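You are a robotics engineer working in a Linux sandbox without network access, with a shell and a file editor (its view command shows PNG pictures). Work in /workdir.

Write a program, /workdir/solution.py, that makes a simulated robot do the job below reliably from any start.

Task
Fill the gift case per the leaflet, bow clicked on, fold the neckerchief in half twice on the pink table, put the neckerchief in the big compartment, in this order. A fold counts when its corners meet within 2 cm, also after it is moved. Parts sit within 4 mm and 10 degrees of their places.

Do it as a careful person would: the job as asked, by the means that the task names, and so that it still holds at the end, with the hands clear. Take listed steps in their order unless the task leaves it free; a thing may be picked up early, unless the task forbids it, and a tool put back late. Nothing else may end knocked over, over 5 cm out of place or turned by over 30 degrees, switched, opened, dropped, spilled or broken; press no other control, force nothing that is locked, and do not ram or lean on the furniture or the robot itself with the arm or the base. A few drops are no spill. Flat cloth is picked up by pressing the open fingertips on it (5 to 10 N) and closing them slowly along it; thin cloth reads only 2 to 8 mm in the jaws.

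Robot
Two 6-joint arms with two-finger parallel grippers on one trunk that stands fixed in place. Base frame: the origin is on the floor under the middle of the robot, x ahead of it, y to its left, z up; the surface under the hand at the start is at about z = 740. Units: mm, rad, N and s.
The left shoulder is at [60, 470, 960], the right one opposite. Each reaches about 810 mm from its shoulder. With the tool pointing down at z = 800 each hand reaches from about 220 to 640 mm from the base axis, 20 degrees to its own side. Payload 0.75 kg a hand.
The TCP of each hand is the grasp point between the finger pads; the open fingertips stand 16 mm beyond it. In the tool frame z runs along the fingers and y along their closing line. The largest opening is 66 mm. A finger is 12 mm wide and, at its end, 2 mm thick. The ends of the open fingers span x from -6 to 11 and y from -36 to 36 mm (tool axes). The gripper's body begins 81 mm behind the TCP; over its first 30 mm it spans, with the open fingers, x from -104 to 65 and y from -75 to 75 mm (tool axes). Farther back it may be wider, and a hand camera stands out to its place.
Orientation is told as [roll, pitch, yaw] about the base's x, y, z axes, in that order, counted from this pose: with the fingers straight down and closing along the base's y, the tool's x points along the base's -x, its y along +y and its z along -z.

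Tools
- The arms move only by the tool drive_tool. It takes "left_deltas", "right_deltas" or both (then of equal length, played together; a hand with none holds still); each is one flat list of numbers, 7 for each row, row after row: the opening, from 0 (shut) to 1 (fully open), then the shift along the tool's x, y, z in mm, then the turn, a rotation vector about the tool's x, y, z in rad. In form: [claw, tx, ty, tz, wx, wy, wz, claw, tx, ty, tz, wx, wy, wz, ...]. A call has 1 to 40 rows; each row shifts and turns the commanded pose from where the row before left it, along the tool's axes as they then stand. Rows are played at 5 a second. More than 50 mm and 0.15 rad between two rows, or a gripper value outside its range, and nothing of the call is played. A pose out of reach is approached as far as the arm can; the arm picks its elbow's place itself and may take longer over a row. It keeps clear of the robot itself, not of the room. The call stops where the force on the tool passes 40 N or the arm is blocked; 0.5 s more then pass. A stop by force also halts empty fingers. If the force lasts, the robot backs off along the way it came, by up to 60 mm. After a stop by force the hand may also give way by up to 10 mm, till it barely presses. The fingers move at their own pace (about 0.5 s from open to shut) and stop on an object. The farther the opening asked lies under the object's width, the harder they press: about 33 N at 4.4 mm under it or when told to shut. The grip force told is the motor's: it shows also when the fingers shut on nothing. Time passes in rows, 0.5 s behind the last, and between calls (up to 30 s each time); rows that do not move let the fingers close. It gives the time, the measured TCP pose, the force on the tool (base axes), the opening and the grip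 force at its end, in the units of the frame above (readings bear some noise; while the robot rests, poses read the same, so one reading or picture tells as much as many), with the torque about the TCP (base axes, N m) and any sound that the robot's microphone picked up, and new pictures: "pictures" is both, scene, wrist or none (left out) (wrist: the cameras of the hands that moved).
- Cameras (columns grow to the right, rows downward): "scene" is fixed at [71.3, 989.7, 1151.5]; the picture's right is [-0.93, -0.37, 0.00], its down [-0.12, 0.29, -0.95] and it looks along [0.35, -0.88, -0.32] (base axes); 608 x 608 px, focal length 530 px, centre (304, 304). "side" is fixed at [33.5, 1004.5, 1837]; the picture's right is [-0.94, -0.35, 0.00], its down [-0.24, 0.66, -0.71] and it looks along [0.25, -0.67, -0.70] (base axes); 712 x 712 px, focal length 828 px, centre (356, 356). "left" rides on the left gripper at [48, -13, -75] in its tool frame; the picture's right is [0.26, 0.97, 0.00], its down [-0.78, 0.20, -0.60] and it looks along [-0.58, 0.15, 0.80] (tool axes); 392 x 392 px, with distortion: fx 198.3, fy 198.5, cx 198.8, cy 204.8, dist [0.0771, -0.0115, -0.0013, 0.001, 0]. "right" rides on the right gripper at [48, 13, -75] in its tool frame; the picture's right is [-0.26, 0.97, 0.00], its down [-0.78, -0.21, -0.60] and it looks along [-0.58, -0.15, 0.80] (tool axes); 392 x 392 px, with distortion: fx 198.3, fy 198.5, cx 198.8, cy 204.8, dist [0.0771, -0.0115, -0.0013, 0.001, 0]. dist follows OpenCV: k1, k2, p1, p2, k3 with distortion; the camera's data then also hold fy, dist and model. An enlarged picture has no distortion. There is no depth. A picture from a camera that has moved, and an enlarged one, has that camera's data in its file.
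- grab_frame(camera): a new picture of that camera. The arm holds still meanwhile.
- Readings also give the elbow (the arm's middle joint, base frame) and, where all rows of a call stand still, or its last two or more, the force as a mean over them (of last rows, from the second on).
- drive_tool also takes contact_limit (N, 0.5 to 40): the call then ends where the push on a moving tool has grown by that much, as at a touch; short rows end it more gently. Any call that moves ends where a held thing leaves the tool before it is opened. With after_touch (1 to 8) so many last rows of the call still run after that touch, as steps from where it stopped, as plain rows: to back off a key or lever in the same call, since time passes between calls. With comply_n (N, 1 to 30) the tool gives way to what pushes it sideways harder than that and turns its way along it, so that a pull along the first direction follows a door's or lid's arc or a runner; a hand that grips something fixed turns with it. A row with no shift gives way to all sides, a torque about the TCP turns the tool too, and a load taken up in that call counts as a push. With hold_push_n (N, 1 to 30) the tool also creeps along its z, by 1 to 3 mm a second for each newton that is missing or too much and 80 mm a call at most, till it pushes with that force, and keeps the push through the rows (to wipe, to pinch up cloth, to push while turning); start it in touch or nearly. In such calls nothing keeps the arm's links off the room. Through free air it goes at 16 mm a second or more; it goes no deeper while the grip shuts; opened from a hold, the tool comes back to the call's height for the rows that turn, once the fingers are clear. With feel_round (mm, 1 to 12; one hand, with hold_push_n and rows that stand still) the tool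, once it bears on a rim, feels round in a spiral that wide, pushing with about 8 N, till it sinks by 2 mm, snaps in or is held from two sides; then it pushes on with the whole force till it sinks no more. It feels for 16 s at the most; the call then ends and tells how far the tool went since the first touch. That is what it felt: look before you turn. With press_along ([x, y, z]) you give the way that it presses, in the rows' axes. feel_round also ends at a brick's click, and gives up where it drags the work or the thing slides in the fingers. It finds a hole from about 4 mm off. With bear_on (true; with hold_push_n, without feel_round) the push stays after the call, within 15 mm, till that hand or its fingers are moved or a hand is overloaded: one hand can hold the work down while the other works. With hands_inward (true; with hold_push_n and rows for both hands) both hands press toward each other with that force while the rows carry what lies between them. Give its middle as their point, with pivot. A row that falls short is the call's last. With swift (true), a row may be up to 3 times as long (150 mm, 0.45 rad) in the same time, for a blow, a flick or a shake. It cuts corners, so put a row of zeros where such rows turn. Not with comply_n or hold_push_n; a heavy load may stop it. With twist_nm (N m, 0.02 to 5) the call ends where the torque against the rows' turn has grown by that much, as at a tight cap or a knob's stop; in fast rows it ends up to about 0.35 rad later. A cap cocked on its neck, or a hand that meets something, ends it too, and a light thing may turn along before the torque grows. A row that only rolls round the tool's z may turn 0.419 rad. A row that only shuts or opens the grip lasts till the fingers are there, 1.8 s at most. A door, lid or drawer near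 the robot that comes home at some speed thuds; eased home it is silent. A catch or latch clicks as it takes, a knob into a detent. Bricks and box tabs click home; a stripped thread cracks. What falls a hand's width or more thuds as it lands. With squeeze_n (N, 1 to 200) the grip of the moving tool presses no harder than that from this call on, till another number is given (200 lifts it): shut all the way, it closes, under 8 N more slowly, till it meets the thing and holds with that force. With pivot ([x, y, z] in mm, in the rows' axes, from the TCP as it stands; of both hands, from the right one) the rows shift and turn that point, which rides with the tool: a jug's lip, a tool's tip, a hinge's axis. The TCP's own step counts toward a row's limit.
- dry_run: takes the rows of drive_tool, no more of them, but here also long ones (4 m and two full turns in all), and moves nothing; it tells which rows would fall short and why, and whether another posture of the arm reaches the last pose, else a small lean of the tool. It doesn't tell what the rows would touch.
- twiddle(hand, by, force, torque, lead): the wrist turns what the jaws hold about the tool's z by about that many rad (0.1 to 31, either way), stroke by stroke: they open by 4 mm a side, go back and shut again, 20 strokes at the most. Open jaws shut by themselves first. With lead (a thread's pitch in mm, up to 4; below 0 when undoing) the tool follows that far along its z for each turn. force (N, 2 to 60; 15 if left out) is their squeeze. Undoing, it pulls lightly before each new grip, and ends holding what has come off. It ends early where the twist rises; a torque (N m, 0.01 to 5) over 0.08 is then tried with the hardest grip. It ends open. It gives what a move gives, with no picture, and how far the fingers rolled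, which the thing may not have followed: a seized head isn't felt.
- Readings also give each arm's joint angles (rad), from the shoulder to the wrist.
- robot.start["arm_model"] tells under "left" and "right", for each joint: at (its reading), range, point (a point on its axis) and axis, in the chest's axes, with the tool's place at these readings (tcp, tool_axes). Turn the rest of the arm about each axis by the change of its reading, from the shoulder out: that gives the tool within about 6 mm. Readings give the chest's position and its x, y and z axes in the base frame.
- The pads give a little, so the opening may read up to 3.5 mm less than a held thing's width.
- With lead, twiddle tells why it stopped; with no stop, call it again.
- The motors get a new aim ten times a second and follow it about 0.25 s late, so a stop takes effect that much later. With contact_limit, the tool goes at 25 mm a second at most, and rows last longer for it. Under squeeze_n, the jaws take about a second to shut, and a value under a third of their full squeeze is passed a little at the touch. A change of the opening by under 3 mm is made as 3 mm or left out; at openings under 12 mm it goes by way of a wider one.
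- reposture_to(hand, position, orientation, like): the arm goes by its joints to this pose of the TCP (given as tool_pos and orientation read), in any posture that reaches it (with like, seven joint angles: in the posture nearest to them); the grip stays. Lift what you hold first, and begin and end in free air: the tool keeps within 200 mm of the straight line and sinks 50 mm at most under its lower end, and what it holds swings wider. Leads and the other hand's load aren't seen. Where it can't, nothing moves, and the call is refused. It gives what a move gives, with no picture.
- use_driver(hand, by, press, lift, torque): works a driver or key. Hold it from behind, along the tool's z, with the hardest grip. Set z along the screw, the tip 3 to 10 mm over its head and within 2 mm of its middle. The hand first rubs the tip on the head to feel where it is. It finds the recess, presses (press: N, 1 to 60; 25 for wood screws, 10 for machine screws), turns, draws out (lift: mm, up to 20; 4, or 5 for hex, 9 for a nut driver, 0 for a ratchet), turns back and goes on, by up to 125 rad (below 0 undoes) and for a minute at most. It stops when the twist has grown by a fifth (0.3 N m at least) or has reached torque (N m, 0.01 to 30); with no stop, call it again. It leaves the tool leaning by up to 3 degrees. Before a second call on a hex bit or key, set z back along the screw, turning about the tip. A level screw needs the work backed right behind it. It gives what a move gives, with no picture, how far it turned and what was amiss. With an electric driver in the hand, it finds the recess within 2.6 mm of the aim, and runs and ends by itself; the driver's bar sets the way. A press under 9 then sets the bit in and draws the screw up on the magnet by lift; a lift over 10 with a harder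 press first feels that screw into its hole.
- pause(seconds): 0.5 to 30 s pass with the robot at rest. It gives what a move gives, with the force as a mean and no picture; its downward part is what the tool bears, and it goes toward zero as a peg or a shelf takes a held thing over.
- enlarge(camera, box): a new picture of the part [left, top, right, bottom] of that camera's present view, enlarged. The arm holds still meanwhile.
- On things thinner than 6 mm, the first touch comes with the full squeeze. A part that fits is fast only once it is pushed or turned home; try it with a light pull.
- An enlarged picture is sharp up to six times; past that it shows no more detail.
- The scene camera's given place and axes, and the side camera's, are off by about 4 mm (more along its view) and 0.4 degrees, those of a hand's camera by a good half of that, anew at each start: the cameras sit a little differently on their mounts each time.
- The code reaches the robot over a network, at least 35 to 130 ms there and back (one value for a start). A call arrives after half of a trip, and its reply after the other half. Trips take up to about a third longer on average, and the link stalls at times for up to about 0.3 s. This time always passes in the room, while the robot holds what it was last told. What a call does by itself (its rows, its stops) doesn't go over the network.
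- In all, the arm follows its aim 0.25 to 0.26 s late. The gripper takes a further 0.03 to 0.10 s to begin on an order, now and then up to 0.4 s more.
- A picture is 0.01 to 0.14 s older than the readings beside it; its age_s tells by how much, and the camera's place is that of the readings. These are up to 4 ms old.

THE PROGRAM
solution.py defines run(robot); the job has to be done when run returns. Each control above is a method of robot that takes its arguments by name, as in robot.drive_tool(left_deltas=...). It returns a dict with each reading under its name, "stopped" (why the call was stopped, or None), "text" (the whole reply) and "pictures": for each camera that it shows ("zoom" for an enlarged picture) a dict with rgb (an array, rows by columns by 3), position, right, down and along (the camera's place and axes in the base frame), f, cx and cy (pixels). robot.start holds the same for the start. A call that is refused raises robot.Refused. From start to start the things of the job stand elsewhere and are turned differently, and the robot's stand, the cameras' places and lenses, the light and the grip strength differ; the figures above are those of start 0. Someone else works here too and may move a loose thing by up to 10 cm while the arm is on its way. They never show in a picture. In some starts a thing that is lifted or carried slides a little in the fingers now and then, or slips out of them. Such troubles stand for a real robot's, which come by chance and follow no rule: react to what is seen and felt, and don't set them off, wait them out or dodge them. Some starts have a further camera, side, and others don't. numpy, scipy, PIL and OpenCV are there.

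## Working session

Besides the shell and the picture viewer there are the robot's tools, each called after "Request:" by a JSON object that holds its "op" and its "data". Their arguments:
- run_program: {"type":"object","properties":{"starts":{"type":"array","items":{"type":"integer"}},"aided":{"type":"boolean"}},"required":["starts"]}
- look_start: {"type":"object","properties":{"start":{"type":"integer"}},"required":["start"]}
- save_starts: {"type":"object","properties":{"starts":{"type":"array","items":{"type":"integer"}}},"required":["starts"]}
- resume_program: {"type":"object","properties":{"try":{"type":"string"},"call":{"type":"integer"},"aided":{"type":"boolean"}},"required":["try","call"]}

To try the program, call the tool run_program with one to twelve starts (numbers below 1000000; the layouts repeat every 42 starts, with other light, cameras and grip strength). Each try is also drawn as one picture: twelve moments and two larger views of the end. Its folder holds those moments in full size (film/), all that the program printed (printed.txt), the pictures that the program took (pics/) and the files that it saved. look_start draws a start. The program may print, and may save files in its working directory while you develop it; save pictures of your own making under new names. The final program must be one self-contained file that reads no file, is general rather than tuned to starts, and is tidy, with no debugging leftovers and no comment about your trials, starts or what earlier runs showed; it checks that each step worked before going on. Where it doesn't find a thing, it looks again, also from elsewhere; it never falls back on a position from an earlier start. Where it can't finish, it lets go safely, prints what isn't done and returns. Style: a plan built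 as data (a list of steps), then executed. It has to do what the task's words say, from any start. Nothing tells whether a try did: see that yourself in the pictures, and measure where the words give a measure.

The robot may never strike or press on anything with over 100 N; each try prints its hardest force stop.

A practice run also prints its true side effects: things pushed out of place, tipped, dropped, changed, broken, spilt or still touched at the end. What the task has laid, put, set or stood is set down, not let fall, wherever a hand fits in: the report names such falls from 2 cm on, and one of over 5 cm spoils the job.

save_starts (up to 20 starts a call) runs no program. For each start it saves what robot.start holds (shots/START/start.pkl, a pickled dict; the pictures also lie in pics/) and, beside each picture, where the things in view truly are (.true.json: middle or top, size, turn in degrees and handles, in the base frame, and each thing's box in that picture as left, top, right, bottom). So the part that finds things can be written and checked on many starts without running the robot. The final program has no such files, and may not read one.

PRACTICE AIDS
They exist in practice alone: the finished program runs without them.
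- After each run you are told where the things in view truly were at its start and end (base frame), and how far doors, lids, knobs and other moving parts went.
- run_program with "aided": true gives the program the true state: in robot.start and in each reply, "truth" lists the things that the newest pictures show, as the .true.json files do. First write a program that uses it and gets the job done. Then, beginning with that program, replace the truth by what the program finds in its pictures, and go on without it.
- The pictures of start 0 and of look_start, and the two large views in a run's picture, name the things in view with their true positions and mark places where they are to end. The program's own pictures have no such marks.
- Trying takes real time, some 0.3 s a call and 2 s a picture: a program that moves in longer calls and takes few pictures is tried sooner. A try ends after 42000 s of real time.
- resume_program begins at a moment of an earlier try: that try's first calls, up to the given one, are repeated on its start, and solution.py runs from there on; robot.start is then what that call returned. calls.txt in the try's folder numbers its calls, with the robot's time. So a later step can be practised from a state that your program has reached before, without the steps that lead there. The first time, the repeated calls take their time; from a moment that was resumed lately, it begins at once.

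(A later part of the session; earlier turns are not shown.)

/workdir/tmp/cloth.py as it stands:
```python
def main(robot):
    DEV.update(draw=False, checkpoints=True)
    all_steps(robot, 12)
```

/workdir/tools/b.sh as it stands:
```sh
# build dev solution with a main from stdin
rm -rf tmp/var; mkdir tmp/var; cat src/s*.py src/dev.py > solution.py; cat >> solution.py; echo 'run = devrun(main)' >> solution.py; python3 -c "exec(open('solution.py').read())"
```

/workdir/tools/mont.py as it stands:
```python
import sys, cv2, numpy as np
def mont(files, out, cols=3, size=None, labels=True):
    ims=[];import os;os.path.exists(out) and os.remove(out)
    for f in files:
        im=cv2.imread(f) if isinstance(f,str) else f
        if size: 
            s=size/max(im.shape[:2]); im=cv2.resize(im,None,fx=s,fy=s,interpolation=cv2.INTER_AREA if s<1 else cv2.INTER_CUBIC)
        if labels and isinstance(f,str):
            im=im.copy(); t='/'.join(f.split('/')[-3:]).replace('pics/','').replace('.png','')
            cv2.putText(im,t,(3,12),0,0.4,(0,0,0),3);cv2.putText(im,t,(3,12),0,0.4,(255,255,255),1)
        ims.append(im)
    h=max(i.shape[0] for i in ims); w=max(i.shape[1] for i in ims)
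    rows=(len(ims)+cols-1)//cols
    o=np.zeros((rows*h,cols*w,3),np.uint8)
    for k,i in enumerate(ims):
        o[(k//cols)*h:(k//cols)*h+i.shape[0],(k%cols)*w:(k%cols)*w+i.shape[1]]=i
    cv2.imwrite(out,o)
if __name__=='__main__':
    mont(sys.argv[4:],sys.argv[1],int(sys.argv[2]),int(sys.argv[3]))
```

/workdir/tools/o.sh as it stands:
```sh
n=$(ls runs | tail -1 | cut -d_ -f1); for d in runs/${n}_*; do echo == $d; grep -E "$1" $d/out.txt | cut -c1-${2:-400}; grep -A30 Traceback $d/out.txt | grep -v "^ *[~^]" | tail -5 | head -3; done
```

```bash
cd /workdir; cat src/s8_parts.py src/s9_assembly.py
```

```text
# ---------------------------------------------------------------------------------------------
# The parts and how they are found
# ---------------------------------------------------------------------------------------------

QUARTER = np.pi / 2


def spins(count, span=2 * np.pi):
    return np.arange(count) * span / count


class Kind:
    """A sort of part.  It is held across its y axis, with the fingertips at one of the grips (x, z)."""

    def __init__(self, name, shape, colour, symmetry, width, grips, squeeze, rocking=0.002):
        self.name, self.shape, self.colour, self.symmetry = name, shape, colour, symmetry
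        self.width, self.grips, self.squeeze = width, grips, squeeze
        self.slip = np.array([1, 0.05 + 5 * rocking, 1, rocking, 0.025 + rocking, rocking])
        self.standing = frame((0, 0, -shape.low[2])), spins(36 // symmetry, 2 * np.pi / symmetry)
        self.lying = frame((0, 0, -shape.low[1]), (QUARTER, 0, 0)), spins(36)


LONG = Kind("long divider", LONG_DIVIDER, "ply", 2, 5, [(22, 2)], 30)
SHORT = Kind("short divider", SHORT_DIVIDER, "ply", 2, 4, [(0, 2)], 30)
GREETING = Kind("greeting card", CARD, "card", 2, 2, [(0, 3)], 30)
SOAP = Kind("soap box", Shape([(centred(38, 38, 78), "green")]), "green", 4, 38, [(0, 15)], 12)
INCENSE = Kind("incense box", Shape([(centred(38, 38, 78), "blue")]), "blue", 4, 38, [(0, 15)], 12)
ROSE = Kind("rose water bottle", bottle("rose", "gold"), "rose", 24, 24.8, [(0, 25)], 25)
AMBER = Kind("amber oil bottle", bottle("amber", "black"), "amber", 24, 24.8, [(0, 25)], 25)
RIBBON = Kind("red bow", BOW, "red", 8, 38, [(0, -5)], 25, rocking=0.04)


# Fingertip places (ahead of the case, aside from it, height) and turns of the hand.
LOOKOUTS = ((-50, 40, 930, -0.2), (-120, -10, 865, -1.5), (40, 210, 980, -1.6), (50, 420, 990, -1.5),
            (-130, 250, 920, -1.0), (-60, 260, 980, 0.4))


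def look_round(world, arm):
    """Views of this arm's half of the table; the case and the fingers in them calibrate the arm."""
    sign, case, views = np.sign(SHOULDERS[arm.side][1]), world.case.pose(), []
    make_way(world, arm)
    arm.grip = FULL_OPENING
    for x, y, z, yaw in LOOKOUTS:
        travel(world, arm, within_reach(arm, hand_at((case[0, 3] + x, case[1, 3] + sign * y, z), sign * yaw)))
        view = world.picture(arm.side)
        world.track(world.case, [view], np.zeros(6))
        world.fit([view], arm.hand)
        views.append(view.keep())
    return views


def find_case(world):
    views = [world.first_views[name] for name in world.fixed_cameras + list(world.arms)]
    world.case = world.add("gift case", CASE)
    facing_leaflet = [(np.eye(4), np.radians(np.arange(-80, 81, 10)))]
    for _ in range(2):
        candidates = TableMap(views).find(CASE, ["cream", "wood"], facing_leaflet, 2)
        if world.identify(world.case, views[:-2], candidates * 3, on_table(20, 0.12)):
            return
        for arm in world.arms.values():
            park(world, arm)
        views = [world.picture(name) for name in world.fixed_cameras + list(world.arms)]
    raise Trouble("the gift case is not to be seen")


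def free_slots(world, part):
    """The rack slots that the part can stand in, as (rack, pose in it)."""
    row = (-54, -18, 18, 54)
    shape, offsets = {LONG: (LONG_RACK, [0]), SHORT: (SHORT_RACK, row), GREETING: (SHORT_RACK, row)}.get(part.kind, (0, ()))
    taken = [other.pose() for other in world.parts if other is not part and other in world.things]
    slots = [(rack, frame((0, y, FLOOR - part.shape.low[2]))) for rack in world.racks if rack.shape is shape for y in offsets]
    return [(rack, pose) for rack, pose in slots if all(norm((rack.pose() @ pose - other)[:3, 3]) > 15 for other in taken)]


def colour_share(world, views, part, pose):
    """How much of the part's colour shows where it would be seen at that pose."""
    seen = []
    for view in views:
        outline = Outline(view, part.shape, pose, world.scene(part) + view.arms, 60)
        if len(outline):
            inside = outline.pixels - 1.8 * outline.normals
            seen += list(view.chance(inside[None], part.kind.colour, "table")[0])
    return np.sum(seen) / (len(seen) + 10)


def find_part(world, part, table):
    """Searches the racks and the whole table top."""
    kind = part.kind
    taken = [other.pose()[:3, 3] for other in world.parts if other is not part and other in world.things]
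    racked = [rack.pose() @ pose for rack, pose in free_slots(world, part)]
    racked = [(colour_share(world, table.views, part, pose) - 0.2, pose) for pose in racked]
    if racked and world.identify(part, table.views, [max(racked, key=lambda entry: entry[0])], on_table(1, 0.01)):
        return True
    loose = [(score, pose) for score, pose in table.find(kind.shape, [kind.colour], [kind.standing])
             if all(norm(pose[:2, 3] - place[:2]) > 20 for place in taken)]
    if kind.symmetry in (4, 8):
        loose += [(score, pose @ yawed(np.pi / kind.symmetry)) for score, pose in loose[:1]]
    return world.identify(part, table.views, loose, on_table(5, 1.2 / kind.symmetry if kind.symmetry > 2 else 0.08))


def survey(world):
    for arm in world.arms.values():
        arm.resync()
    find_case(world)
    views = [world.first_views[name] for name in world.fixed_cameras]
    for side in ("right", "left"):
        views += look_round(world, world.arms[side])
    views[:len(world.fixed_cameras)] = [world.picture(name) for name in world.fixed_cameras]
    take_stock(world, views)


def search_for_parts(world):
    """Looks round again for the parts that have gone missing."""
    for side in ("left", "right"):
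        missing = [part for part in world.parts if part not in world.things]
        if missing:
            views = look_round(world, world.arms[side]) + [world.picture(name) for name in world.fixed_cameras]
            table = TableMap(views, world.scene()[2:])
            for part in missing:
                find_part(world, part, table)


def take_stock(world, views):
    table = TableMap(views, world.scene()[2:])
    for name, shape, colour, yaws, spread in (("leaflet", LEAFLET, "paper", np.radians(np.arange(-40, 41, 8)), 15),
                                              ("long rack", LONG_RACK, "rack", spins(18, np.pi), 6),
                                              ("short rack", SHORT_RACK, "rack", spins(18, np.pi), 6),
                                              ("neckerchief", CLOTH, "purple", spins(15, QUARTER), 8)):
        node = world.add(name, shape)
        if shape is CLOTH:
            world.cloth, node.layers = node, 1
        if not world.identify(node, views, table.find(shape, [colour], [(np.eye(4), yaws)]), on_table(spread, 0.08)):
            note("MISSING", name)  # DEV
            continue
        if colour == "rack":
            world.racks.append(node)
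        table = TableMap(views, world.scene()[2:])
        node.loosen(on_table(0.5, 0.003))
    for kind in (SOAP, INCENSE, ROSE, AMBER, RIBBON, SHORT, SHORT, SHORT, GREETING, LONG):
        part = world.add(kind.name, kind.shape)
        part.kind, part.place = kind, None
        world.parts.append(part)
        find_part(world, part, table)
    compare(world)  # DEV


# ---------------------------------------------------------------------------------------------
# Filling the case
# ---------------------------------------------------------------------------------------------

class Place:
    """Where a part belongs in the case, or rests in another holder.

    The way in leads through the given offsets from there, with the hand stirring by so many mm
    along x and y.
    """

    def __init__(self, middle, yaw, way, stir=(0, 0), clicks=False, holder=None):
        self.local, self.way = frame(middle, (0, 0, yaw)), np.array(way, float)
        self.stir, self.clicks, self.holder, self.height = stir, clicks, holder, way[0][2] + 5

    def pose(self, world, offset=(0, 0, 0)):
        return (self.holder or world.case).pose() @ frame(offset) @ self.local

    def offsets(self):
        pace = 0.5 if any(self.stir) else 4.0
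        steps = np.vstack([np.linspace(a, b, int((a - b)[2] / pace) + 2)[1:] for a, b in zip(self.way, self.way[1:])])
        angles = np.arange(len(steps) - 2)
        steps[:-2, :2] += np.c_[np.cos(angles), np.sin(angles)] * self.stir
        return steps


def strain(arm, pose, lift):
    """How awkward a pose is for the arm; infinite if it, or the pose so much higher, is out of reach."""
    lean = np.arccos(np.clip(-pose[2, 2], -1, 1))
    if lean > 1.25:
        return np.inf
    joints = arm.tool.readings_at(pose)
    margin = min((joints - JOINT_MIN).min(), (JOINT_MAX - joints).min())
    if margin < 0.04 or not arm.reaches(raised(pose, lift)):
        return np.inf
    return lean + 0.05 / margin + 0.08 * abs(joints[5]) + 0.1 * abs(joints[3])


def best_turn(room, kind, pose, grasp, opening, lift):
    """Of the tool poses that the part's symmetry allows for a grasp: (cost, pose) of the best."""
    options = [pose @ yawed(angle) @ grasp for angle in spins(kind.symmetry)]
    best = np.inf, None
    for cost, option in sorted(((strain(room.arm, o, lift), o) for o in options), key=lambda entry: entry[0]):
        if cost >= best[0]:
            break
        gap = min(room.gap(apply(option, finger_points(opening)), 15), room.arm_gap(option) - 6)
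        if gap > 1 and cost + 2 / gap < best[0]:
            best = cost + 2 / gap, option
    return best


def plan_grasp(world, part, start, goal, lift):
    """The best (cost, arm, tool pose) to take a part at start so that it can be set down at goal."""
    kind, best = part.kind, (np.inf, None, None)
    for arm in world.arms.values():
        room = Room(world, arm, [part], parked=True)
        for (x, z), tilt in itertools.product(kind.grips, np.radians(sorted(range(-150, 151, 5), key=abs))):
            grasp = frame((x, 0, z), (0, tilt, 0)) @ TOOL_DOWN @ frame(-FINGERTIP)
            leans = [np.arccos(np.clip(-(pose @ grasp)[2, 2], -1, 1)) for pose in (start, goal) if pose[2, 2] > 0.9]
            if sum(leans) < best[0]:
                setting = best_turn(room, kind, goal, grasp, kind.width + 8, lift)[0]
                if setting < best[0]:
                    taking, pose = best_turn(room, kind, start, grasp, kind.width + 18, 25)
                    if setting + taking < best[0]:
                        best = setting + taking, arm, pose
    return best


def around(node, margin):
    low, high = node.shape.low - margin, node.shape.high + margin
    return apply(node.pose(), block(*zip(low, high)))


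def sight_landmarks(world, arm, views):
    """Brings the case, and with it the arm's calibration, up to date."""
    world.track(world.case, views, on_table(0.8, 0.006))
    for node in world.racks + [part for part in world.parts if part.place and part.kind in (LONG, SHORT)]:
        world.fit(views, node, 0.55)
    if not arm.held:
        world.fit([view for view in views if view.camera.name == arm.side], arm.hand, 0.55)


def check_loose_parts(world, views):
    """Finds those parts again that have been moved."""
    gone = [part for part in world.parts if part in world.things and not part.parent
            and world.fit(views, part, np.inf) < UNSEEN - 0.05]
    if gone:
        note("GONE", [part.name for part in gone])  # DEV
        world.things = [node for node in world.things if node not in gone]
        table = TableMap(views, world.scene()[2:])
        for part in gone:
            find_part(world, part, table)


def take(world, part, goal, lift):
    """Picks the part up so that it can be set down at the goal; gives the arm that holds it."""
    kind = part.kind
    cost, arm, pose = plan_grasp(world, part, part.pose(), goal, lift)
    if arm is None:
        raise Trouble("no way to grasp it")
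    note("take", part.name, arm.side, cost, np.degrees(joints_for(arm.side, pose)), np.degrees(np.arccos(-pose[2, 2])))  # DEV
    grasp = inv(part.pose()) @ pose
    make_way(world, arm)
    arm.grip = kind.width + 18
    above = apply(part.pose(), part.shape.points)[:, 2].max() + 14 - apply(pose, FINGERTIP)[2]
    travel(world, arm, within_reach(arm, raised(pose, TABLE_Z + 135 - pose[2, 3])))
    views = world.pictures(arm)
    sight_landmarks(world, arm, views)
    check_loose_parts(world, views)
    if part not in world.things or norm((part.pose() @ grasp - pose)[:3, 3]) > 8:
        raise Trouble("it has been moved")
    travel(world, arm, within_reach(arm, raised(pose, above)))
    views = world.pictures(arm, around(part, 25))
    sight_landmarks(world, arm, views)
    if not world.track(part, views, on_table(2, 0.05)):
        world.things.remove(part)
        raise Trouble("it is not where it was")
    compare(world, [part.name])  # DEV
    if norm(turn_of(inv(pose) @ part.pose() @ grasp)) > 0.2 or norm((part.pose() @ grasp - pose)[:3, 3]) > 10:
        raise Trouble("it has been moved")
    pose = part.pose() @ grasp
    arm.settle(raised(pose, above - 9), 1.6)
    arm.settle(pose, 1.5, height=1.5)
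    arm.set_grip(0, squeeze_n=kind.squeeze)
    note("gripped", arm.tool.opening)  # DEV
    if abs(arm.tool.opening - kind.width + 1) > 4.5 or arm.tool.opening < 0.3:
        raise Trouble("the fingers missed it")
    held = inv(grasp)
    held[[0, 2], 3] = (inv(arm.pose()) @ part.pose())[[0, 2], 3]
    part.put(arm.tool, held, kind.slip + (0.5, 0.25, 0.5, 0.013, 0.015, 0.013))
    part.place = None
    arm.held = part
    arm.move(raised(arm.pose(), 20))
    return arm


def sight_held(world, arm, place):
    """Measures the held part and its place together."""
    part = arm.held
    views = world.pictures(arm, np.r_[around(part, 5), apply(place.pose(world), centred(70, 70, 30))])
    sight_landmarks(world, arm, views)
    if arm.tool.opening < 0.3 or not world.track(part, views, part.kind.slip):
        raise Trouble("it is not in the hand")
    note("held", world.belief.mean[part.slots] * [1, 1, 1, 57, 57, 57])  # DEV
    compare(world, [part.name])  # DEV


def misfit(world, part, place):
    """How far the part is off its place: (shift in the place's axes, angle)."""
    pose = inv(place.pose(world)) @ part.pose()
    turns = spins(120 if part.kind.symmetry > 8 else part.kind.symmetry)
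    return pose[:3, 3], min(norm(turn_of(yawed(angle) @ pose)) for angle in turns)


def insert(world, arm, place):
    """One try at leading the held part into its place; tells whether it is in."""
    part, kind = arm.held, arm.held.kind
    pose = best_turn(Room(world, arm), kind, place.pose(world), inv(part.local()), kind.width + 8, place.height)[1]
    if pose is None:
        raise Trouble("its place is out of reach")
    spin = inv(place.pose(world)) @ pose @ part.local()

    def tool_at(*offset):
        return place.pose(world, offset) @ spin @ inv(part.local())

    def height():
        return misfit(world, part, place)[0][2]

    travel(world, arm, within_reach(arm, tool_at(0, 0, place.height + 6)))
    sight_held(world, arm, place)
    arm.settle(tool_at(*place.way[0]), point=part.local()[:3, 3])
    arm.heard = ""
    arm.follow([arm.tool.readings_at(tool_at(*offset)) for offset in place.offsets()])
    note("entered", (arm.pose() - tool_at(*place.way[-1]))[:3, 3], arm.force)  # DEV
    entered = height() < place.way[-1, 2] + 4.5
    if entered:
        sight_held(world, arm, place)
        shift, angle = misfit(world, part, place)
        note("misfit", shift, np.degrees(angle))  # DEV
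        if any(place.stir):
            entered = norm(shift[:2]) < 3 and shift[2] < place.way[-1, 2] + 5 and angle * part.shape.radius < 4
        else:
            arm.settle(tool_at(0, 0, 3), 1.0, part.local()[:3, 3])
    if entered:
        arm.move(tool_at(0, 0, -1.5), step=4)
        note("down", (arm.pose() - tool_at(0, 0, 0))[:3, 3], arm.force, arm.heard)  # DEV
        entered = height() < 4
    if place.clicks:
        for force in (10, 16, 22, 28, 34):
            if entered and not arm.heard:
                arm.push(-force * UP)
                note("push", force, height(), arm.force, arm.heard)  # DEV
        entered = bool(arm.heard)
        arm.move(raised(arm.pose(), 0.5))
    if not entered:
        note("RETRY", part.name)  # DEV
        arm.move(within_reach(arm, raised(arm.pose(), place.height - height())), step=5)
    return entered


def withdraw(arm, opening, height):
    """Opens the fingers and draws them straight up, till their tips are at that height."""
    arm.set_grip(min(opening, FULL_OPENING))
    arm.move(within_reach(arm, raised(arm.pose(), max(0, height - apply(arm.pose(), FINGER_POINTS)[:, 2].min()))))


def seat(world, arm, place):
    """Sets the held part into the place, lets go and measures where it has ended."""
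    part, spread = arm.held, (1.5, 1.5, 1.5, 0.02, 0.02, 0.02)
    if not any(insert(world, arm, place) for _ in range(5)):
        raise Trouble("it does not go in")
    part.put(None, part.pose(), spread)
    arm.held = None
    withdraw(arm, part.kind.width + 9, around(part, 0)[:, 2].max() + 15)
    views = world.pictures(arm, around(part, 30))
    sight_landmarks(world, arm, views)
    if not place.holder:
        part.put(world.case, inv(world.case.pose()) @ part.pose(), np.zeros(6))
    seen = world.track(part, views, spread)
    shift, angle = misfit(world, part, place)
    note("SEATED", part.name[:5], seen, shift, np.degrees(angle), "true", true_misfit(part, place))  # DEV
    if not seen:
        world.things.remove(part)
    elif not place.holder and norm(shift) < 3.3 and angle < 0.13:
        part.place = place


def resting_places(world, arm):
    """Free rack slots and spots on the table where the held part could be set down."""
    part, room = arm.held, Room(world, arm, parked=True)
    for rack, pose in free_slots(world, part):
        yield Place(pose[:3, 3], 0, [(0, 0, 16), (0, 0, 5)], (1.5, 1.5), holder=rack)
    ground = world.add("table", None)
    circle = turned([(r, TABLE_Z + 14) for r in np.arange(0, part.shape.high[0] + 60, 15)])
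    spots = block(np.arange(290, 560, 20), world.case.pose()[1, 3] + np.arange(-300, 460, 20), [0])
    for spot in sorted(spots, key=lambda spot: abs(norm((spot - SHOULDERS[arm.side])[:2]) - 430)):
        if room.gap(circle + spot) > 10:
            for yaw in spins(8, np.pi):
                yield Place(spot + (TABLE_Z - part.shape.low[2]) * UP, yaw, [(0, 0, 16), (0, 0, 9)], holder=ground)


def let_go(world):
    """Sets down what the hands hold, and takes them clear."""
    for arm in world.arms.values():
        part = arm.held
        if part and arm.tool.opening < max(0.3, part.kind.width - 6):
            world.things.remove(part)
            part = arm.held = None
        if part:
            room = Room(world, arm)
            for place in resting_places(world, arm):
                if best_turn(room, part.kind, place.pose(world), inv(part.local()), part.kind.width + 8, 30)[0] < 3:
                    seat(world, arm, place)
                    break
        elif arm.tip()[2] < TABLE_Z + 105:
            withdraw(arm, arm.tool.opening + 10, TABLE_Z + 110)


def fit_part(world, kind, place):
    """Fetches a part of that kind and sets it into the place."""
    holder = next((arm for arm in world.arms.values() if arm.held), None)
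    parts = [part for part in world.parts if part.kind is kind and not part.place]
    if not any(part in world.things for part in parts):
        search_for_parts(world)
    parts = [part for part in parts if part in world.things]
    if not parts:
        raise Trouble("it is not to be seen")
    part = holder.held if holder else min(parts, key=lambda part: norm(misfit(world, part, place)[0]))
    seat(world, holder or take(world, part, place.pose(world), place.height), place)
    if not part.place:
        raise Trouble("it does not sit right")


def draw_case_near(world):
    """Where the clip is at the very end of the arm's reach, pulls the case up to 3 cm nearer."""
    card, case = next(part for part in world.parts if part.kind is GREETING), world.case.pose()
    arm = min(world.arms.values(), key=lambda a: norm(card.pose()[:3, 3] - SHOULDERS[a.side]))
    excess = norm((apply(case, (PIN_X, CLIP_Y, 0)) - arm.tool.mount.pose()[:3, 3])[:2]) - 655
    handle = np.array([-112, 103.5 * np.sign(SHOULDERS[arm.side][1]), 0])
    room, hull = Room(world, arm, [world.case], parked=True), surface_points(CASE, 15) + (0, 0, 10)
    pulls = [unit(handle) * length for length in (30, 24, 18, 12) if length < excess]
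    pulls = [pull for pull in pulls if room.gap(apply(case, hull + pull)) > 7]
    grasp = hand_at(handle + (0, 0, 22), 0)
    if not pulls or not arm.reaches(case @ grasp) or room.gap(apply(case @ grasp, finger_points(24))) < 4:
        return
    make_way(world, arm)
    arm.grip = 24
    travel(world, arm, raised(case @ grasp, 30))
    arm.settle(raised(case @ grasp, 20), 2.0)
    arm.move(case @ grasp)
    arm.set_grip(0, squeeze_n=30)
    arm.move(case @ frame(pulls[0]) @ inv(case) @ arm.pose(), step=4)
    world.case.anchor = world.case.anchor @ frame(pulls[0])
    arm.set_grip(18)
    arm.move(raised(arm.pose(), 60))
    world.track(world.case, world.pictures(arm, around(world.case, 20)), on_table(4, 0.03))
    note("PULLED", inv(case) @ world.case.pose()[:, 3], true_misfit(card, PLAN[-1][2][1]))  # DEV
```

```bash
cd /workdir; cat tools/ed.py; sed -i 's/, true_misfit(card, PLAN\[-1\]\[2\]\[1\]))  # DEV/)  # DEV/' src/s9_assembly.py; cat tmp/cloth.py | sh tools/b.sh; tail -3 src/s9_assembly.py; df -h /workdir | tail -1; du -sh runs; cat src/s4_vision.py
```

```text
def ed(f,*pairs):
    import glob
    f=glob.glob(f'src/{f}*')[0];s=open(f).read()
    for a,b in zip(pairs[::2],pairs[1::2]):
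        if isinstance(a,tuple):
            assert s.count(a[0])==1,(s.count(a[0]),a[0]);i=s.index(a[0]);j=s.index(a[1],i+1) if a[1] else len(s);s=s[:i]+b+s[j:]
        else:
            assert s.count(a)==1,(s.count(a),a);s=s.replace(a,b)
    open(f,'w').write(s)
    arm.move(raised(arm.pose(), 60))
    world.track(world.case, world.pictures(arm, around(world.case, 20)), on_table(4, 0.03))
    note("PULLED", inv(case) @ world.case.pose()[:, 3])  # DEV
/dev/vda        252G  2.9G   79G   4% /
1.2G	runs


# ---------------------------------------------------------------------------------------------
# Pictures
# ---------------------------------------------------------------------------------------------

def sample(image, pixels):
    return cv2.remap(image, pixels.astype(np.float32), None, cv2.INTER_LINEAR, borderMode=cv2.BORDER_REPLICATE)


def tint(rgb):
    logs = np.log((rgb + 20) / np.float32(TABLE_RGB.mean() + 20))
    return np.stack([logs[..., 0] - logs[..., 1], logs[..., 2] - logs[..., 1], logs.mean(-1)], -1)


def likeness(tints, colour):
    mean, spread = np.array(COLOURS[colour], np.float32)
    red, blue, light = ((tints[..., k] - mean[k]) / spread[k] for k in range(3))
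    if colour in ("table", "cream"):  # these often lie in shadow
        light = np.maximum(light, 0.55 * light)
    return np.square(np.square(6 / (6 + red * red + blue * blue + light * light)))


class View:
    """A picture, balanced on the table's colour, with the camera that took it."""
    STRANGE = 0.0002  # the likeness of any pixel to colours that are not listed

    def __init__(self, picture, camera, balance=1.0, arms=()):
        self.camera, self.pose, self.arms = camera, camera.pose(), list(arms)
        self.rgb = cv2.GaussianBlur((np.asarray(picture["rgb"]) * balance).astype(np.float32), (0, 0), 0.7)
        self.size = np.array(self.rgb.shape[1::-1])
        self.focal = np.array([picture["f"], picture.get("fy", picture["f"])])
        self.centre = np.array([picture["cx"], picture["cy"]]) - 0.5
        self.distortion = np.array(picture.get("dist", np.zeros(5)), float)
        self.tints, self.masks = tint(self.rgb), {}

    def keep(self):
        """Unties a hand camera's view from the arm, so that it stays of use when that moves on."""
        self.camera = copy.copy(self.camera)
        tool = self.camera.parent = copy.copy(self.camera.parent)
        tool.wobble = tool.belief.clone(tool.wobble)
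        return self

    def project(self, points):
        local = apply(inv(self.pose), points)
        x, y = np.moveaxis(local[..., :2] / np.maximum(local[..., 2:], 1e-3), -1, 0)
        k1, k2, p1, p2, _ = self.distortion
        r2 = np.minimum(x * x + y * y, 3)
        gain = 1 + k1 * r2 + k2 * r2 * r2 + np.clip(2 * (p1 * y + p2 * x), -0.1, 0.1)
        return np.stack([x * gain + p2 * r2, y * gain + p1 * r2], -1) * self.focal + self.centre

    def rays(self, pixels):
        flat = (np.asarray(pixels, float) - self.centre) / self.focal
        if self.distortion.any():
            flat = cv2.undistortPoints(flat[:, None], np.eye(3), self.distortion)[:, 0]
        return unit(np.c_[flat, np.ones(len(flat))]) @ self.pose[:3, :3].T

    def shows(self, pixels, margin=0):
        return ((pixels > margin) & (pixels < self.size - 1 - margin)).all(-1)

    def grid(self, count):
        steps = (np.arange(count) + 0.5) / count
        return np.stack(np.meshgrid(steps, steps), -1).reshape(-1, 2) * self.size

    def likeness_to_any(self):
        return sum(likeness(self.tints, colour) for colour in COLOURS)

    def chance(self, pixels, colour, against=""):
        """The chance that these pixels have the colour rather than the other one, or any other."""
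        if (colour, against) not in self.masks:
            own = likeness(self.tints, colour)
            if against:
                total = own + likeness(self.tints, against)
            else:
                total = self.likeness_to_any - sum(likeness(self.tints, name) for name in PALE - {colour} if colour in PALE)
            self.masks[colour, against] = np.uint8(255 * own / (total + self.STRANGE))
        return sample(self.masks[colour, against], pixels) / np.float32(255)


def cast(view, scene, pixels):
    """For each pixel: distance, index in the scene, solid and colour of what should be seen there."""
    rays, eye = view.rays(pixels), view.pose[:3, 3]
    depth, colour = np.full(len(rays), np.inf), np.full(len(rays), "", "U8")
    index, solid = np.full((2, len(rays)), -1)
    for k, (shape, pose) in enumerate(scene):
        near = np.flatnonzero(norm(np.cross(rays, apply(pose, shape.middle) - eye), axis=1) < shape.radius)
        if len(near):
            reach, hit = shape.cast(apply(inv(pose), eye), rays[near] @ pose[:3, :3])
            closer = reach < depth[near]
            near, hit = near[closer], hit[closer]
            depth[near], index[near], solid[near], colour[near] = reach[closer], k, hit, shape.colours[hit]
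    return depth, index, solid, colour


class Outline:
    """Points on the visible outline of a shape, with the colours expected on both sides."""

    def __init__(self, view, shape, pose, others, count=300):
        self.view = view
        eye = view.pose[:3, 3]
        facing = shape.planes[:, :3] @ apply(inv(pose), eye) + shape.planes[:, 3] > 0
        edges = shape.edges[facing[shape.edges[:, 2]] != facing[shape.edges[:, 3]]]
        starts, ends = apply(pose, shape.points[edges[:, 0]]), apply(pose, shape.points[edges[:, 1]])
        lengths = np.r_[0, np.cumsum(norm(ends - starts, axis=1))]
        along = np.interp((np.arange(4000) + 0.5) / 4000 * lengths[-1], lengths, np.arange(len(lengths)))
        edge = along.astype(int)
        points = starts[edge] + (ends - starts)[edge] * (along - edge)[:, None]
        pixels = view.project(points)
        tangents = view.project(points + unit(ends - starts)[edge] * lengths[-1] / 4000) - pixels
        run = np.cumsum(norm(tangents, axis=1) * view.shows(pixels, 5))
        keep = np.flatnonzero(np.diff(run // max(2.5, run[-1] / count), prepend=0))
        self.points, self.pixels, self.normals = points[keep], pixels[keep], unit(tangents[keep] @ [[0, 1], [-1, 0]])
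        self.pairs, self.trust = [], np.zeros(0)
        if len(keep):
            self.keep_visible(edges[edge[keep], 4], [(shape, pose)] + others)

    def keep_visible(self, solids, scene):
        view = self.view
        sides = np.r_[self.pixels - 1.2 * self.normals, self.pixels + 1.2 * self.normals]
        depth, index, solid, colour = (a.reshape(2, -1) for a in cast(view, scene, sides))
        own = (index == 0) & (solid == solids)
        flip = own[1]
        self.normals[flip] *= -1
        depth[:, flip], colour[:, flip] = depth[::-1, flip], colour[::-1, flip]
        distance = norm(self.points - view.pose[:3, 3], axis=1)
        keep = ((own[0] != own[1]) & (colour[0] != colour[1]) & (colour[0] != "")
                & (depth[1] > distance * (1 - 8 / view.focal[0]) - 3))
        self.points, self.pixels, self.normals = self.points[keep], self.pixels[keep], self.normals[keep]
        inner, outer = colour[:, keep]
        self.pairs = [(pair, (inner == pair[0]) & (outer == pair[1])) for pair in sorted(set(zip(inner, outer)))]
        self.trust = np.where(outer == "", 0.3, 1.0)
        self.scale = view.focal[0] / distance[keep]
        self.beyond = 3.0 * self.scale[:, None] * self.normals
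        if len(self):
            self.beyond[cast(view, scene, self.pixels + 1.4 * self.beyond)[3] != outer] = 0

    def __len__(self):
        return len(self.points)

    def telling(self):
        """How much this view can tell about the shape, from 0 to 1."""
        return min(1.0, self.trust.sum() / 50)

    def contrast(self, pixels, gap):
        """How well the colours on both sides of trial places (point, trial, 2) fit, from 0 to 1."""
        fit = np.zeros(pixels.shape[:2])
        for pair, chosen in self.pairs:
            places, step = pixels[chosen], gap * self.normals[chosen, None]
            outside = self.view.chance(places + step, *pair)
            if pair == ("wood", "table"):  # a glint on the rim looks like a strip of the table
                outside = np.maximum(outside, self.view.chance(places + step + self.beyond[chosen, None], *pair))
            fit[chosen] = self.view.chance(places - step, *pair) * (1 - outside)
        return fit

    def match(self, reach):
        """For each point, the offset of the best edge along its normal, and how good that is."""
        steps = np.arange(-reach - 2, reach + 3)
        pixels = self.pixels[:, None] + steps[:, None] * self.normals[:, None]
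        across = (self.normals @ [[0, 1], [-1, 0]])[:, None]
        profile = sum(sample(self.view.rgb, pixels + k * across) for k in (-1, 0, 1)) / 3
        slope = norm(profile[:, 2:] - profile[:, :-2], axis=2) / 2
        before, here, after = slope[:, :-2], slope[:, 1:-1], slope[:, 2:]
        contrast = np.maximum(self.contrast(pixels[:, 2:-2], 2.2), 0.1)
        quality = ((here >= before) & (here > after)) * np.clip(here / 6, 0, 1) * contrast
        offsets = steps[2:-2] + np.clip((before - after) / np.minimum(before - 2 * here + after, -1e-6) / 2, -1, 1)
        best = (quality * here ** 0.3 * np.exp(-0.5 * (offsets / reach) ** 2)).argmax(1)
        rows = np.arange(len(self))
        return offsets[rows, best], quality[rows, best]

    def flows(self):
        """How each point moves in the picture for a motion of the shape: (point, 2, 6)."""
        slopes = np.stack([self.view.project(self.points + 0.01 * axis) - self.pixels for axis in np.eye(3)], -1) * 100
        return np.concatenate([slopes, np.cross(self.points[:, None], slopes)], -1)


def search(outlines, flows, dice):
    """The mix of the flows (for each outline: point, 2, mode), each of unit spread, that fits best."""
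    slopes = [np.einsum("pi,pim->pm", outline.normals, flow) for outline, flow in zip(outlines, flows)]
    weights = unit(np.array([outline.telling() + 1e-6 for outline in outlines])) ** 2
    squares, modes = np.linalg.eigh(sum(slope.T @ slope / len(slope) for slope in slopes))
    modes = modes[:, squares > 1.5][:, -8:]
    count = modes.shape[1]
    mean, root, best = np.zeros(count), np.eye(count) * 1.2, np.zeros((1, count))
    for _ in range(7 if squares[-1] > 4 else 0):
        trials = np.r_[best[:1], mean + dice.standard_normal((300, count)) @ root.T]
        blurs = [norm(slope @ modes @ root) / np.sqrt(len(slope)) for slope in slopes]
        scores = -0.006 * np.square(trials).sum(1)
        for outline, flow, blur, weight in zip(outlines, flows, blurs, weights):
            pixels = outline.pixels[:, None] + (flow @ modes @ trials.T).transpose(0, 2, 1)
            contrast = outline.contrast(pixels, 2.2) + outline.contrast(pixels, max(2.2, 0.5 * blur))
            scores += weight * outline.trust @ contrast / outline.trust.sum()
        best = trials[np.argsort(-scores)[:25]]
        mean, root = best[:8].mean(0), np.linalg.cholesky(np.cov(best.T) * 1.2 + 1e-6 * np.eye(count))
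        if max(blurs) < 1.5:
            break
    return modes @ best[0]


def refine(outlines, flows, now, reach):
    """Moves the outlines onto edges within reach: (mix of the flows, information, share of each that fits)."""
    matches, change = [outline.match(reach) for outline in outlines], now
    for scale in (reach, reach / 2, reach / 3, reach / 3):
        information, pull, shares = np.eye(len(now)), 0.0, []
        for outline, flow, (offsets, quality) in zip(outlines, flows, matches):
            slopes, noise = np.einsum("pi,pim->pm", outline.normals, flow), np.hypot(0.55, 0.25 * outline.scale)
            misses = offsets - slopes @ (change - now)
            confirmed = np.where(quality > 0.25, abs(misses) < 2.5 * noise, 0.5 * (quality > 0.05) * (abs(misses) < noise))
            shares.append(outline.trust @ confirmed / outline.trust.sum())
            weights = quality * outline.trust / (1 + (misses / np.maximum(scale, noise)) ** 2) ** 2
            weights /= noise ** 2 * max(1.0, outline.trust.sum() / 40)
            information = information + slopes.T @ (weights[:, None] * slopes)
            pull = pull + slopes.T @ (weights * (offsets + slopes @ now))
        change = np.linalg.solve(information, pull)
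    return change, information, np.array(shares)


UNSEEN = 0.36  # the share that is credited to an outline which no view shows


def fit(views, node, scene, dice, need):
    """Fits the node's outline to all views at once; gives the share of it that they confirm.

    The belief takes the result over if that is as much as needed.
    """
    belief, share = node.belief, UNSEEN
    prior, certainty = belief.mean, 0.0
    for reach in (0, 6, 3, 2):
        outlines = []
        for view in views:
            view.pose = view.camera.pose()
            others = scene + [entry for entry in view.arms if entry[0] is not node.shape]
            outlines.append(Outline(view, node.shape, node.pose(), others, 400 if reach else 130))
        outlines = [outline for outline in outlines if len(outline) >= 8]
        if not outlines:
            share = 0.0 if reach else UNSEEN
            break
        views = [outline.view for outline in outlines]
        effect = np.vstack([node.motions() - view.camera.motions() for view in views])
        values, vectors = np.linalg.eigh(effect @ belief.cov @ effect.T)
        spreads = np.sqrt(np.maximum(values, 0) + 1e-10)
        effect = vectors.T @ effect / spreads[:, None]
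        gain = belief.cov @ effect.T
        flows = [outline.flows() @ root for outline, root in zip(outlines, np.split(vectors * spreads, len(views)))]
        if reach:
            change, information, shares = refine(outlines, flows, effect @ (belief.mean - prior), reach)
            certainty = gain @ (np.eye(len(change)) - inv(information)) @ gain.T
            weights = [outline.telling() for outline in outlines] * (0.4 + shares)
            share = (weights @ shares + 0.25 * UNSEEN) / (weights.sum() + 0.25)
        else:
            change = search(outlines, flows, dice)
        belief.mean = prior + gain @ change
    else:  # DEV
        [trace(o.view, node, o, s) for o, s in zip(outlines, shares)]  # DEV
    belief.mean, belief.cov = (belief.mean, belief.cov - certainty) if share >= need else (prior, belief.cov)
    for view in views:
        view.pose = view.camera.pose()
    return share


class TableMap:
    """Colours seen over the table, layer by layer, as several views agree on them."""
    CELL = 4.0
    XS, YS = np.arange(150, 950, CELL), np.arange(-850, 850, CELL)

    def __init__(self, views, known=()):
        self.views, self.layers = views, {}
        self.depths = [np.minimum(cast(view, view.arms + [(STAND, np.eye(4)), *known], view.grid(100))[0], 1e4)
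                       for view in views]
        patches = cv2.findContours(cv2.erode(np.uint8(self.layer("table", 1) > 0.3), np.ones((7, 7))),
                                   cv2.RETR_EXTERNAL, cv2.CHAIN_APPROX_SIMPLE)[0]
        patches = [patch for patch in patches if cv2.contourArea(patch) > 300]
        self.top = np.full((len(self.XS), len(self.YS)), not patches, np.uint8)
        if patches:
            cv2.fillConvexPoly(self.top, cv2.convexHull(np.vstack(patches)), 1)
        self.top &= np.any([norm(self.grid(0) - shoulder, axis=2) < 850 for shoulder in SHOULDERS.values()], 0)

    def grid(self, height):
        return np.stack(np.meshgrid(self.XS, self.YS, [TABLE_Z + height], indexing="ij"), -1)[:, :, 0]

    def layer(self, colour, height):
        if height not in self.layers:
            seen, total, grid = dict.fromkeys(COLOURS, 0), 0.6, self.grid(height)
            for view, depth in zip(self.views, self.depths):
                at, distance = np.float32(view.project(grid)), norm(grid - view.pose[:3, 3], axis=2)
                free = cv2.erode(depth.reshape(100, 100).astype(np.float32), np.ones((3, 3)))
                sharpness = np.float32(np.minimum(1, 2.5 * view.focal[0] / distance) ** 2)
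                weight = view.shows(at) * (sample(free, at / view.size * 100 - 0.5) > distance) * sharpness
                seen, total = {name: seen[name] + view.chance(at, name) * weight for name in seen}, total + weight
            seen["rack"] += seen["ply"]  # it is partly hidden by the dividers that stand in it
            self.layers[height] = {name: seen[name] / total for name in seen}
        return self.layers[height][colour]

    def find(self, shape, colours, stances, count=4):
        """The likeliest poses of a shape as (score, pose); stances are its poses over the origin."""
        found = []
        half = int(shape.radius / self.CELL) + 5
        steps = np.arange(-half, half + 1) * self.CELL
        for stance, yaws in stances:
            top = apply(stance, shape.points)[:, 2].max()
            slices = []
            for height in [h for h in (1, 14, 30, 54, 120, 200) if h < top]:
                grid = np.stack(np.meshgrid(steps, steps, [height], indexing="ij"), -1).reshape(-1, 3)
                distances = shape.distances(apply(inv(stance), grid))
                for colour in colours:
                    distance = distances[:, shape.colours == colour].min(1).reshape(len(steps), -1)
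                    inside, around = distance < 1, (distance > 6) & (distance < 20)
                    if inside.any():
                        kernel = inside / inside.sum() - 0.7 * around / around.sum()
                        slices.append((self.layer(colour, height), kernel.astype(np.float32)))
            for yaw in yaws:
                spin = cv2.getRotationMatrix2D((half, half), np.degrees(yaw), 1)
                scores = sum(cv2.filter2D(layer, -1, cv2.warpAffine(kernel, spin, kernel.shape),
                                          borderType=cv2.BORDER_CONSTANT) for layer, kernel in slices)
                scores *= self.top / len(slices)
                for _ in range(count):
                    i, j = np.unravel_index(scores.argmax(), scores.shape)
                    found.append((scores[i, j], frame((self.XS[i], self.YS[j], TABLE_Z), (0, 0, yaw)) @ stance))
                    scores[max(i - 6, 0):i + 7, max(j - 6, 0):j + 7] = -1
        best = []
        for score, pose in sorted(found, key=lambda entry: -entry[0]):
            if all(norm(pose[:3, 3] - other[:3, 3]) > 25 or pose[2, :3] @ other[2, :3] < 0.9 for _, other in best):
                best.append((score, pose))
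        return best[:count]
```

Request:
{"op": "run_program", "data": {"starts": [3,4], "aided": true}}

```text
start 3: the program ran to its end; ended at 409 s after 228 calls; force stops 0; side effects: none; picture: runs/053_start3/film.png
truly, at the start (base frame, mm): long divider middle [468.0, 384.0, 759.0], turned -105.0 degrees; short divider middle [285.0, 333.0, 765.0], turned -90.0 degrees; short divider middle [285.0, 297.0, 765.0], turned -90.0 degrees; short divider middle [285.0, 261.0, 765.0], turned -90.0 degrees; greeting card middle [285.0, 369.0, 767.0], turned 0.0 degrees; soap box middle [658.0, 245.0, 779.0], turned 167.0 degrees; rose water bottle middle [659.0, 353.0, 785.0], turned -116.0 degrees; amber oil bottle middle [554.0, 239.0, 785.0], turned -101.0 degrees; incense box middle [275.0, 497.0, 779.0], turned 113.0 degrees; red bow middle [359.0, 325.0, 752.0], turned -66.0 degrees; neckerchief middle [482.0, -276.0, 740.0], its own corners [[321.0, -97.0, 740.0], [303.0, -437.0, 740.0], [643.0, -455.0, 740.0], [661.0, -115.0, 740.0]], 100% lying open; pink table top [580.0, -70.0, 740.0], turned -90.0 degrees; big compartment top [447.0, 45.0, 746.0], turned -90.0 degrees; gift case middle [415.0, 45.0, 765.0], turned -90.0 degrees
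truly, at the end (base frame, mm): long divider middle [468.0, 384.0, 759.0], turned -105.0 degrees; short divider middle [285.0, 333.0, 765.0], turned -90.0 degrees; short divider middle [285.0, 297.0, 765.0], turned -90.0 degrees; short divider middle [285.0, 261.0, 765.0], turned -90.0 degrees; greeting card middle [285.0, 369.0, 767.0], turned 0.0 degrees; soap box middle [658.0, 245.0, 779.0], turned 167.0 degrees; rose water bottle middle [659.0, 353.0, 785.0], turned -116.0 degrees; amber oil bottle middle [554.0, 239.0, 785.0], turned -101.0 degrees; incense box middle [275.0, 497.0, 779.0], turned 113.0 degrees; red bow middle [359.0, 325.0, 752.0], turned -66.0 degrees; neckerchief middle [431.0, 78.0, 749.0], its own corners [[364.0, 22.0, 749.0], [377.0, 8.0, 760.0], [371.0, 14.0, 751.0], [367.0, 18.0, 746.0]], 22% lying open; pink table top [580.0, -70.0, 740.0], turned -90.0 degrees; big compartment top [428.0, 65.0, 746.0], turned -90.0 degrees; gift case middle [397.0, 65.0, 765.0], turned -90.0 degrees; gift case leaflet middle [781.0, -74.0, 873.0], turned -79.0 degrees

start 4: the program ran to its end; ended at 405 s after 236 calls; force stops 0; side effects: none; picture: runs/053_start4/film.png
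truly, at the start (base frame, mm): long divider middle [373.0, 440.0, 759.0], turned 102.0 degrees; short divider middle [285.0, 333.0, 765.0], turned -90.0 degrees; short divider middle [285.0, 297.0, 765.0], turned -90.0 degrees; short divider middle [285.0, 261.0, 765.0], turned -90.0 degrees; greeting card middle [285.0, 369.0, 767.0], turned 0.0 degrees; soap box middle [498.0, 298.0, 779.0], turned 133.0 degrees; rose water bottle middle [439.0, 501.0, 785.0], turned -1.0 degrees; amber oil bottle middle [567.0, 220.0, 785.0], turned -61.0 degrees; incense box middle [262.0, 461.0, 779.0], turned 48.0 degrees; red bow middle [648.0, 378.0, 752.0], turned 56.0 degrees; neckerchief middle [456.0, -313.0, 740.0], its own corners [[295.0, -134.0, 740.0], [277.0, -474.0, 740.0], [617.0, -492.0, 740.0], [635.0, -152.0, 740.0]], 100% lying open; pink table top [580.0, -70.0, 740.0], turned -90.0 degrees; big compartment top [447.0, 45.0, 746.0], turned -90.0 degrees; gift case middle [415.0, 45.0, 765.0], turned -90.0 degrees
truly, at the end (base frame, mm): long divider middle [373.0, 440.0, 759.0], turned 102.0 degrees; short divider middle [285.0, 333.0, 765.0], turned -90.0 degrees; short divider middle [285.0, 297.0, 765.0], turned -90.0 degrees; short divider middle [285.0, 261.0, 765.0], turned -90.0 degrees; greeting card middle [285.0, 369.0, 767.0], turned 0.0 degrees; soap box middle [498.0, 298.0, 779.0], turned 133.0 degrees; rose water bottle middle [439.0, 501.0, 785.0], turned -1.0 degrees; amber oil bottle middle [567.0, 220.0, 785.0], turned -61.0 degrees; incense box middle [262.0, 461.0, 779.0], turned 48.0 degrees; red bow middle [648.0, 378.0, 752.0], turned 56.0 degrees; neckerchief middle [422.0, 68.0, 749.0], its own corners [[363.0, -1.0, 746.0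], [370.0, -9.0, 760.0], [364.0, -5.0, 753.0], [371.0, -4.0, 746.0]], 21% lying open; pink table top [580.0, -70.0, 740.0], turned -90.0 degrees; big compartment top [428.0, 65.0, 746.0], turned -90.0 degrees; gift case middle [396.0, 65.0, 765.0], turned -90.0 degrees; gift case leaflet middle [793.0, 43.0, 873.0], turned -91.0 degrees
```

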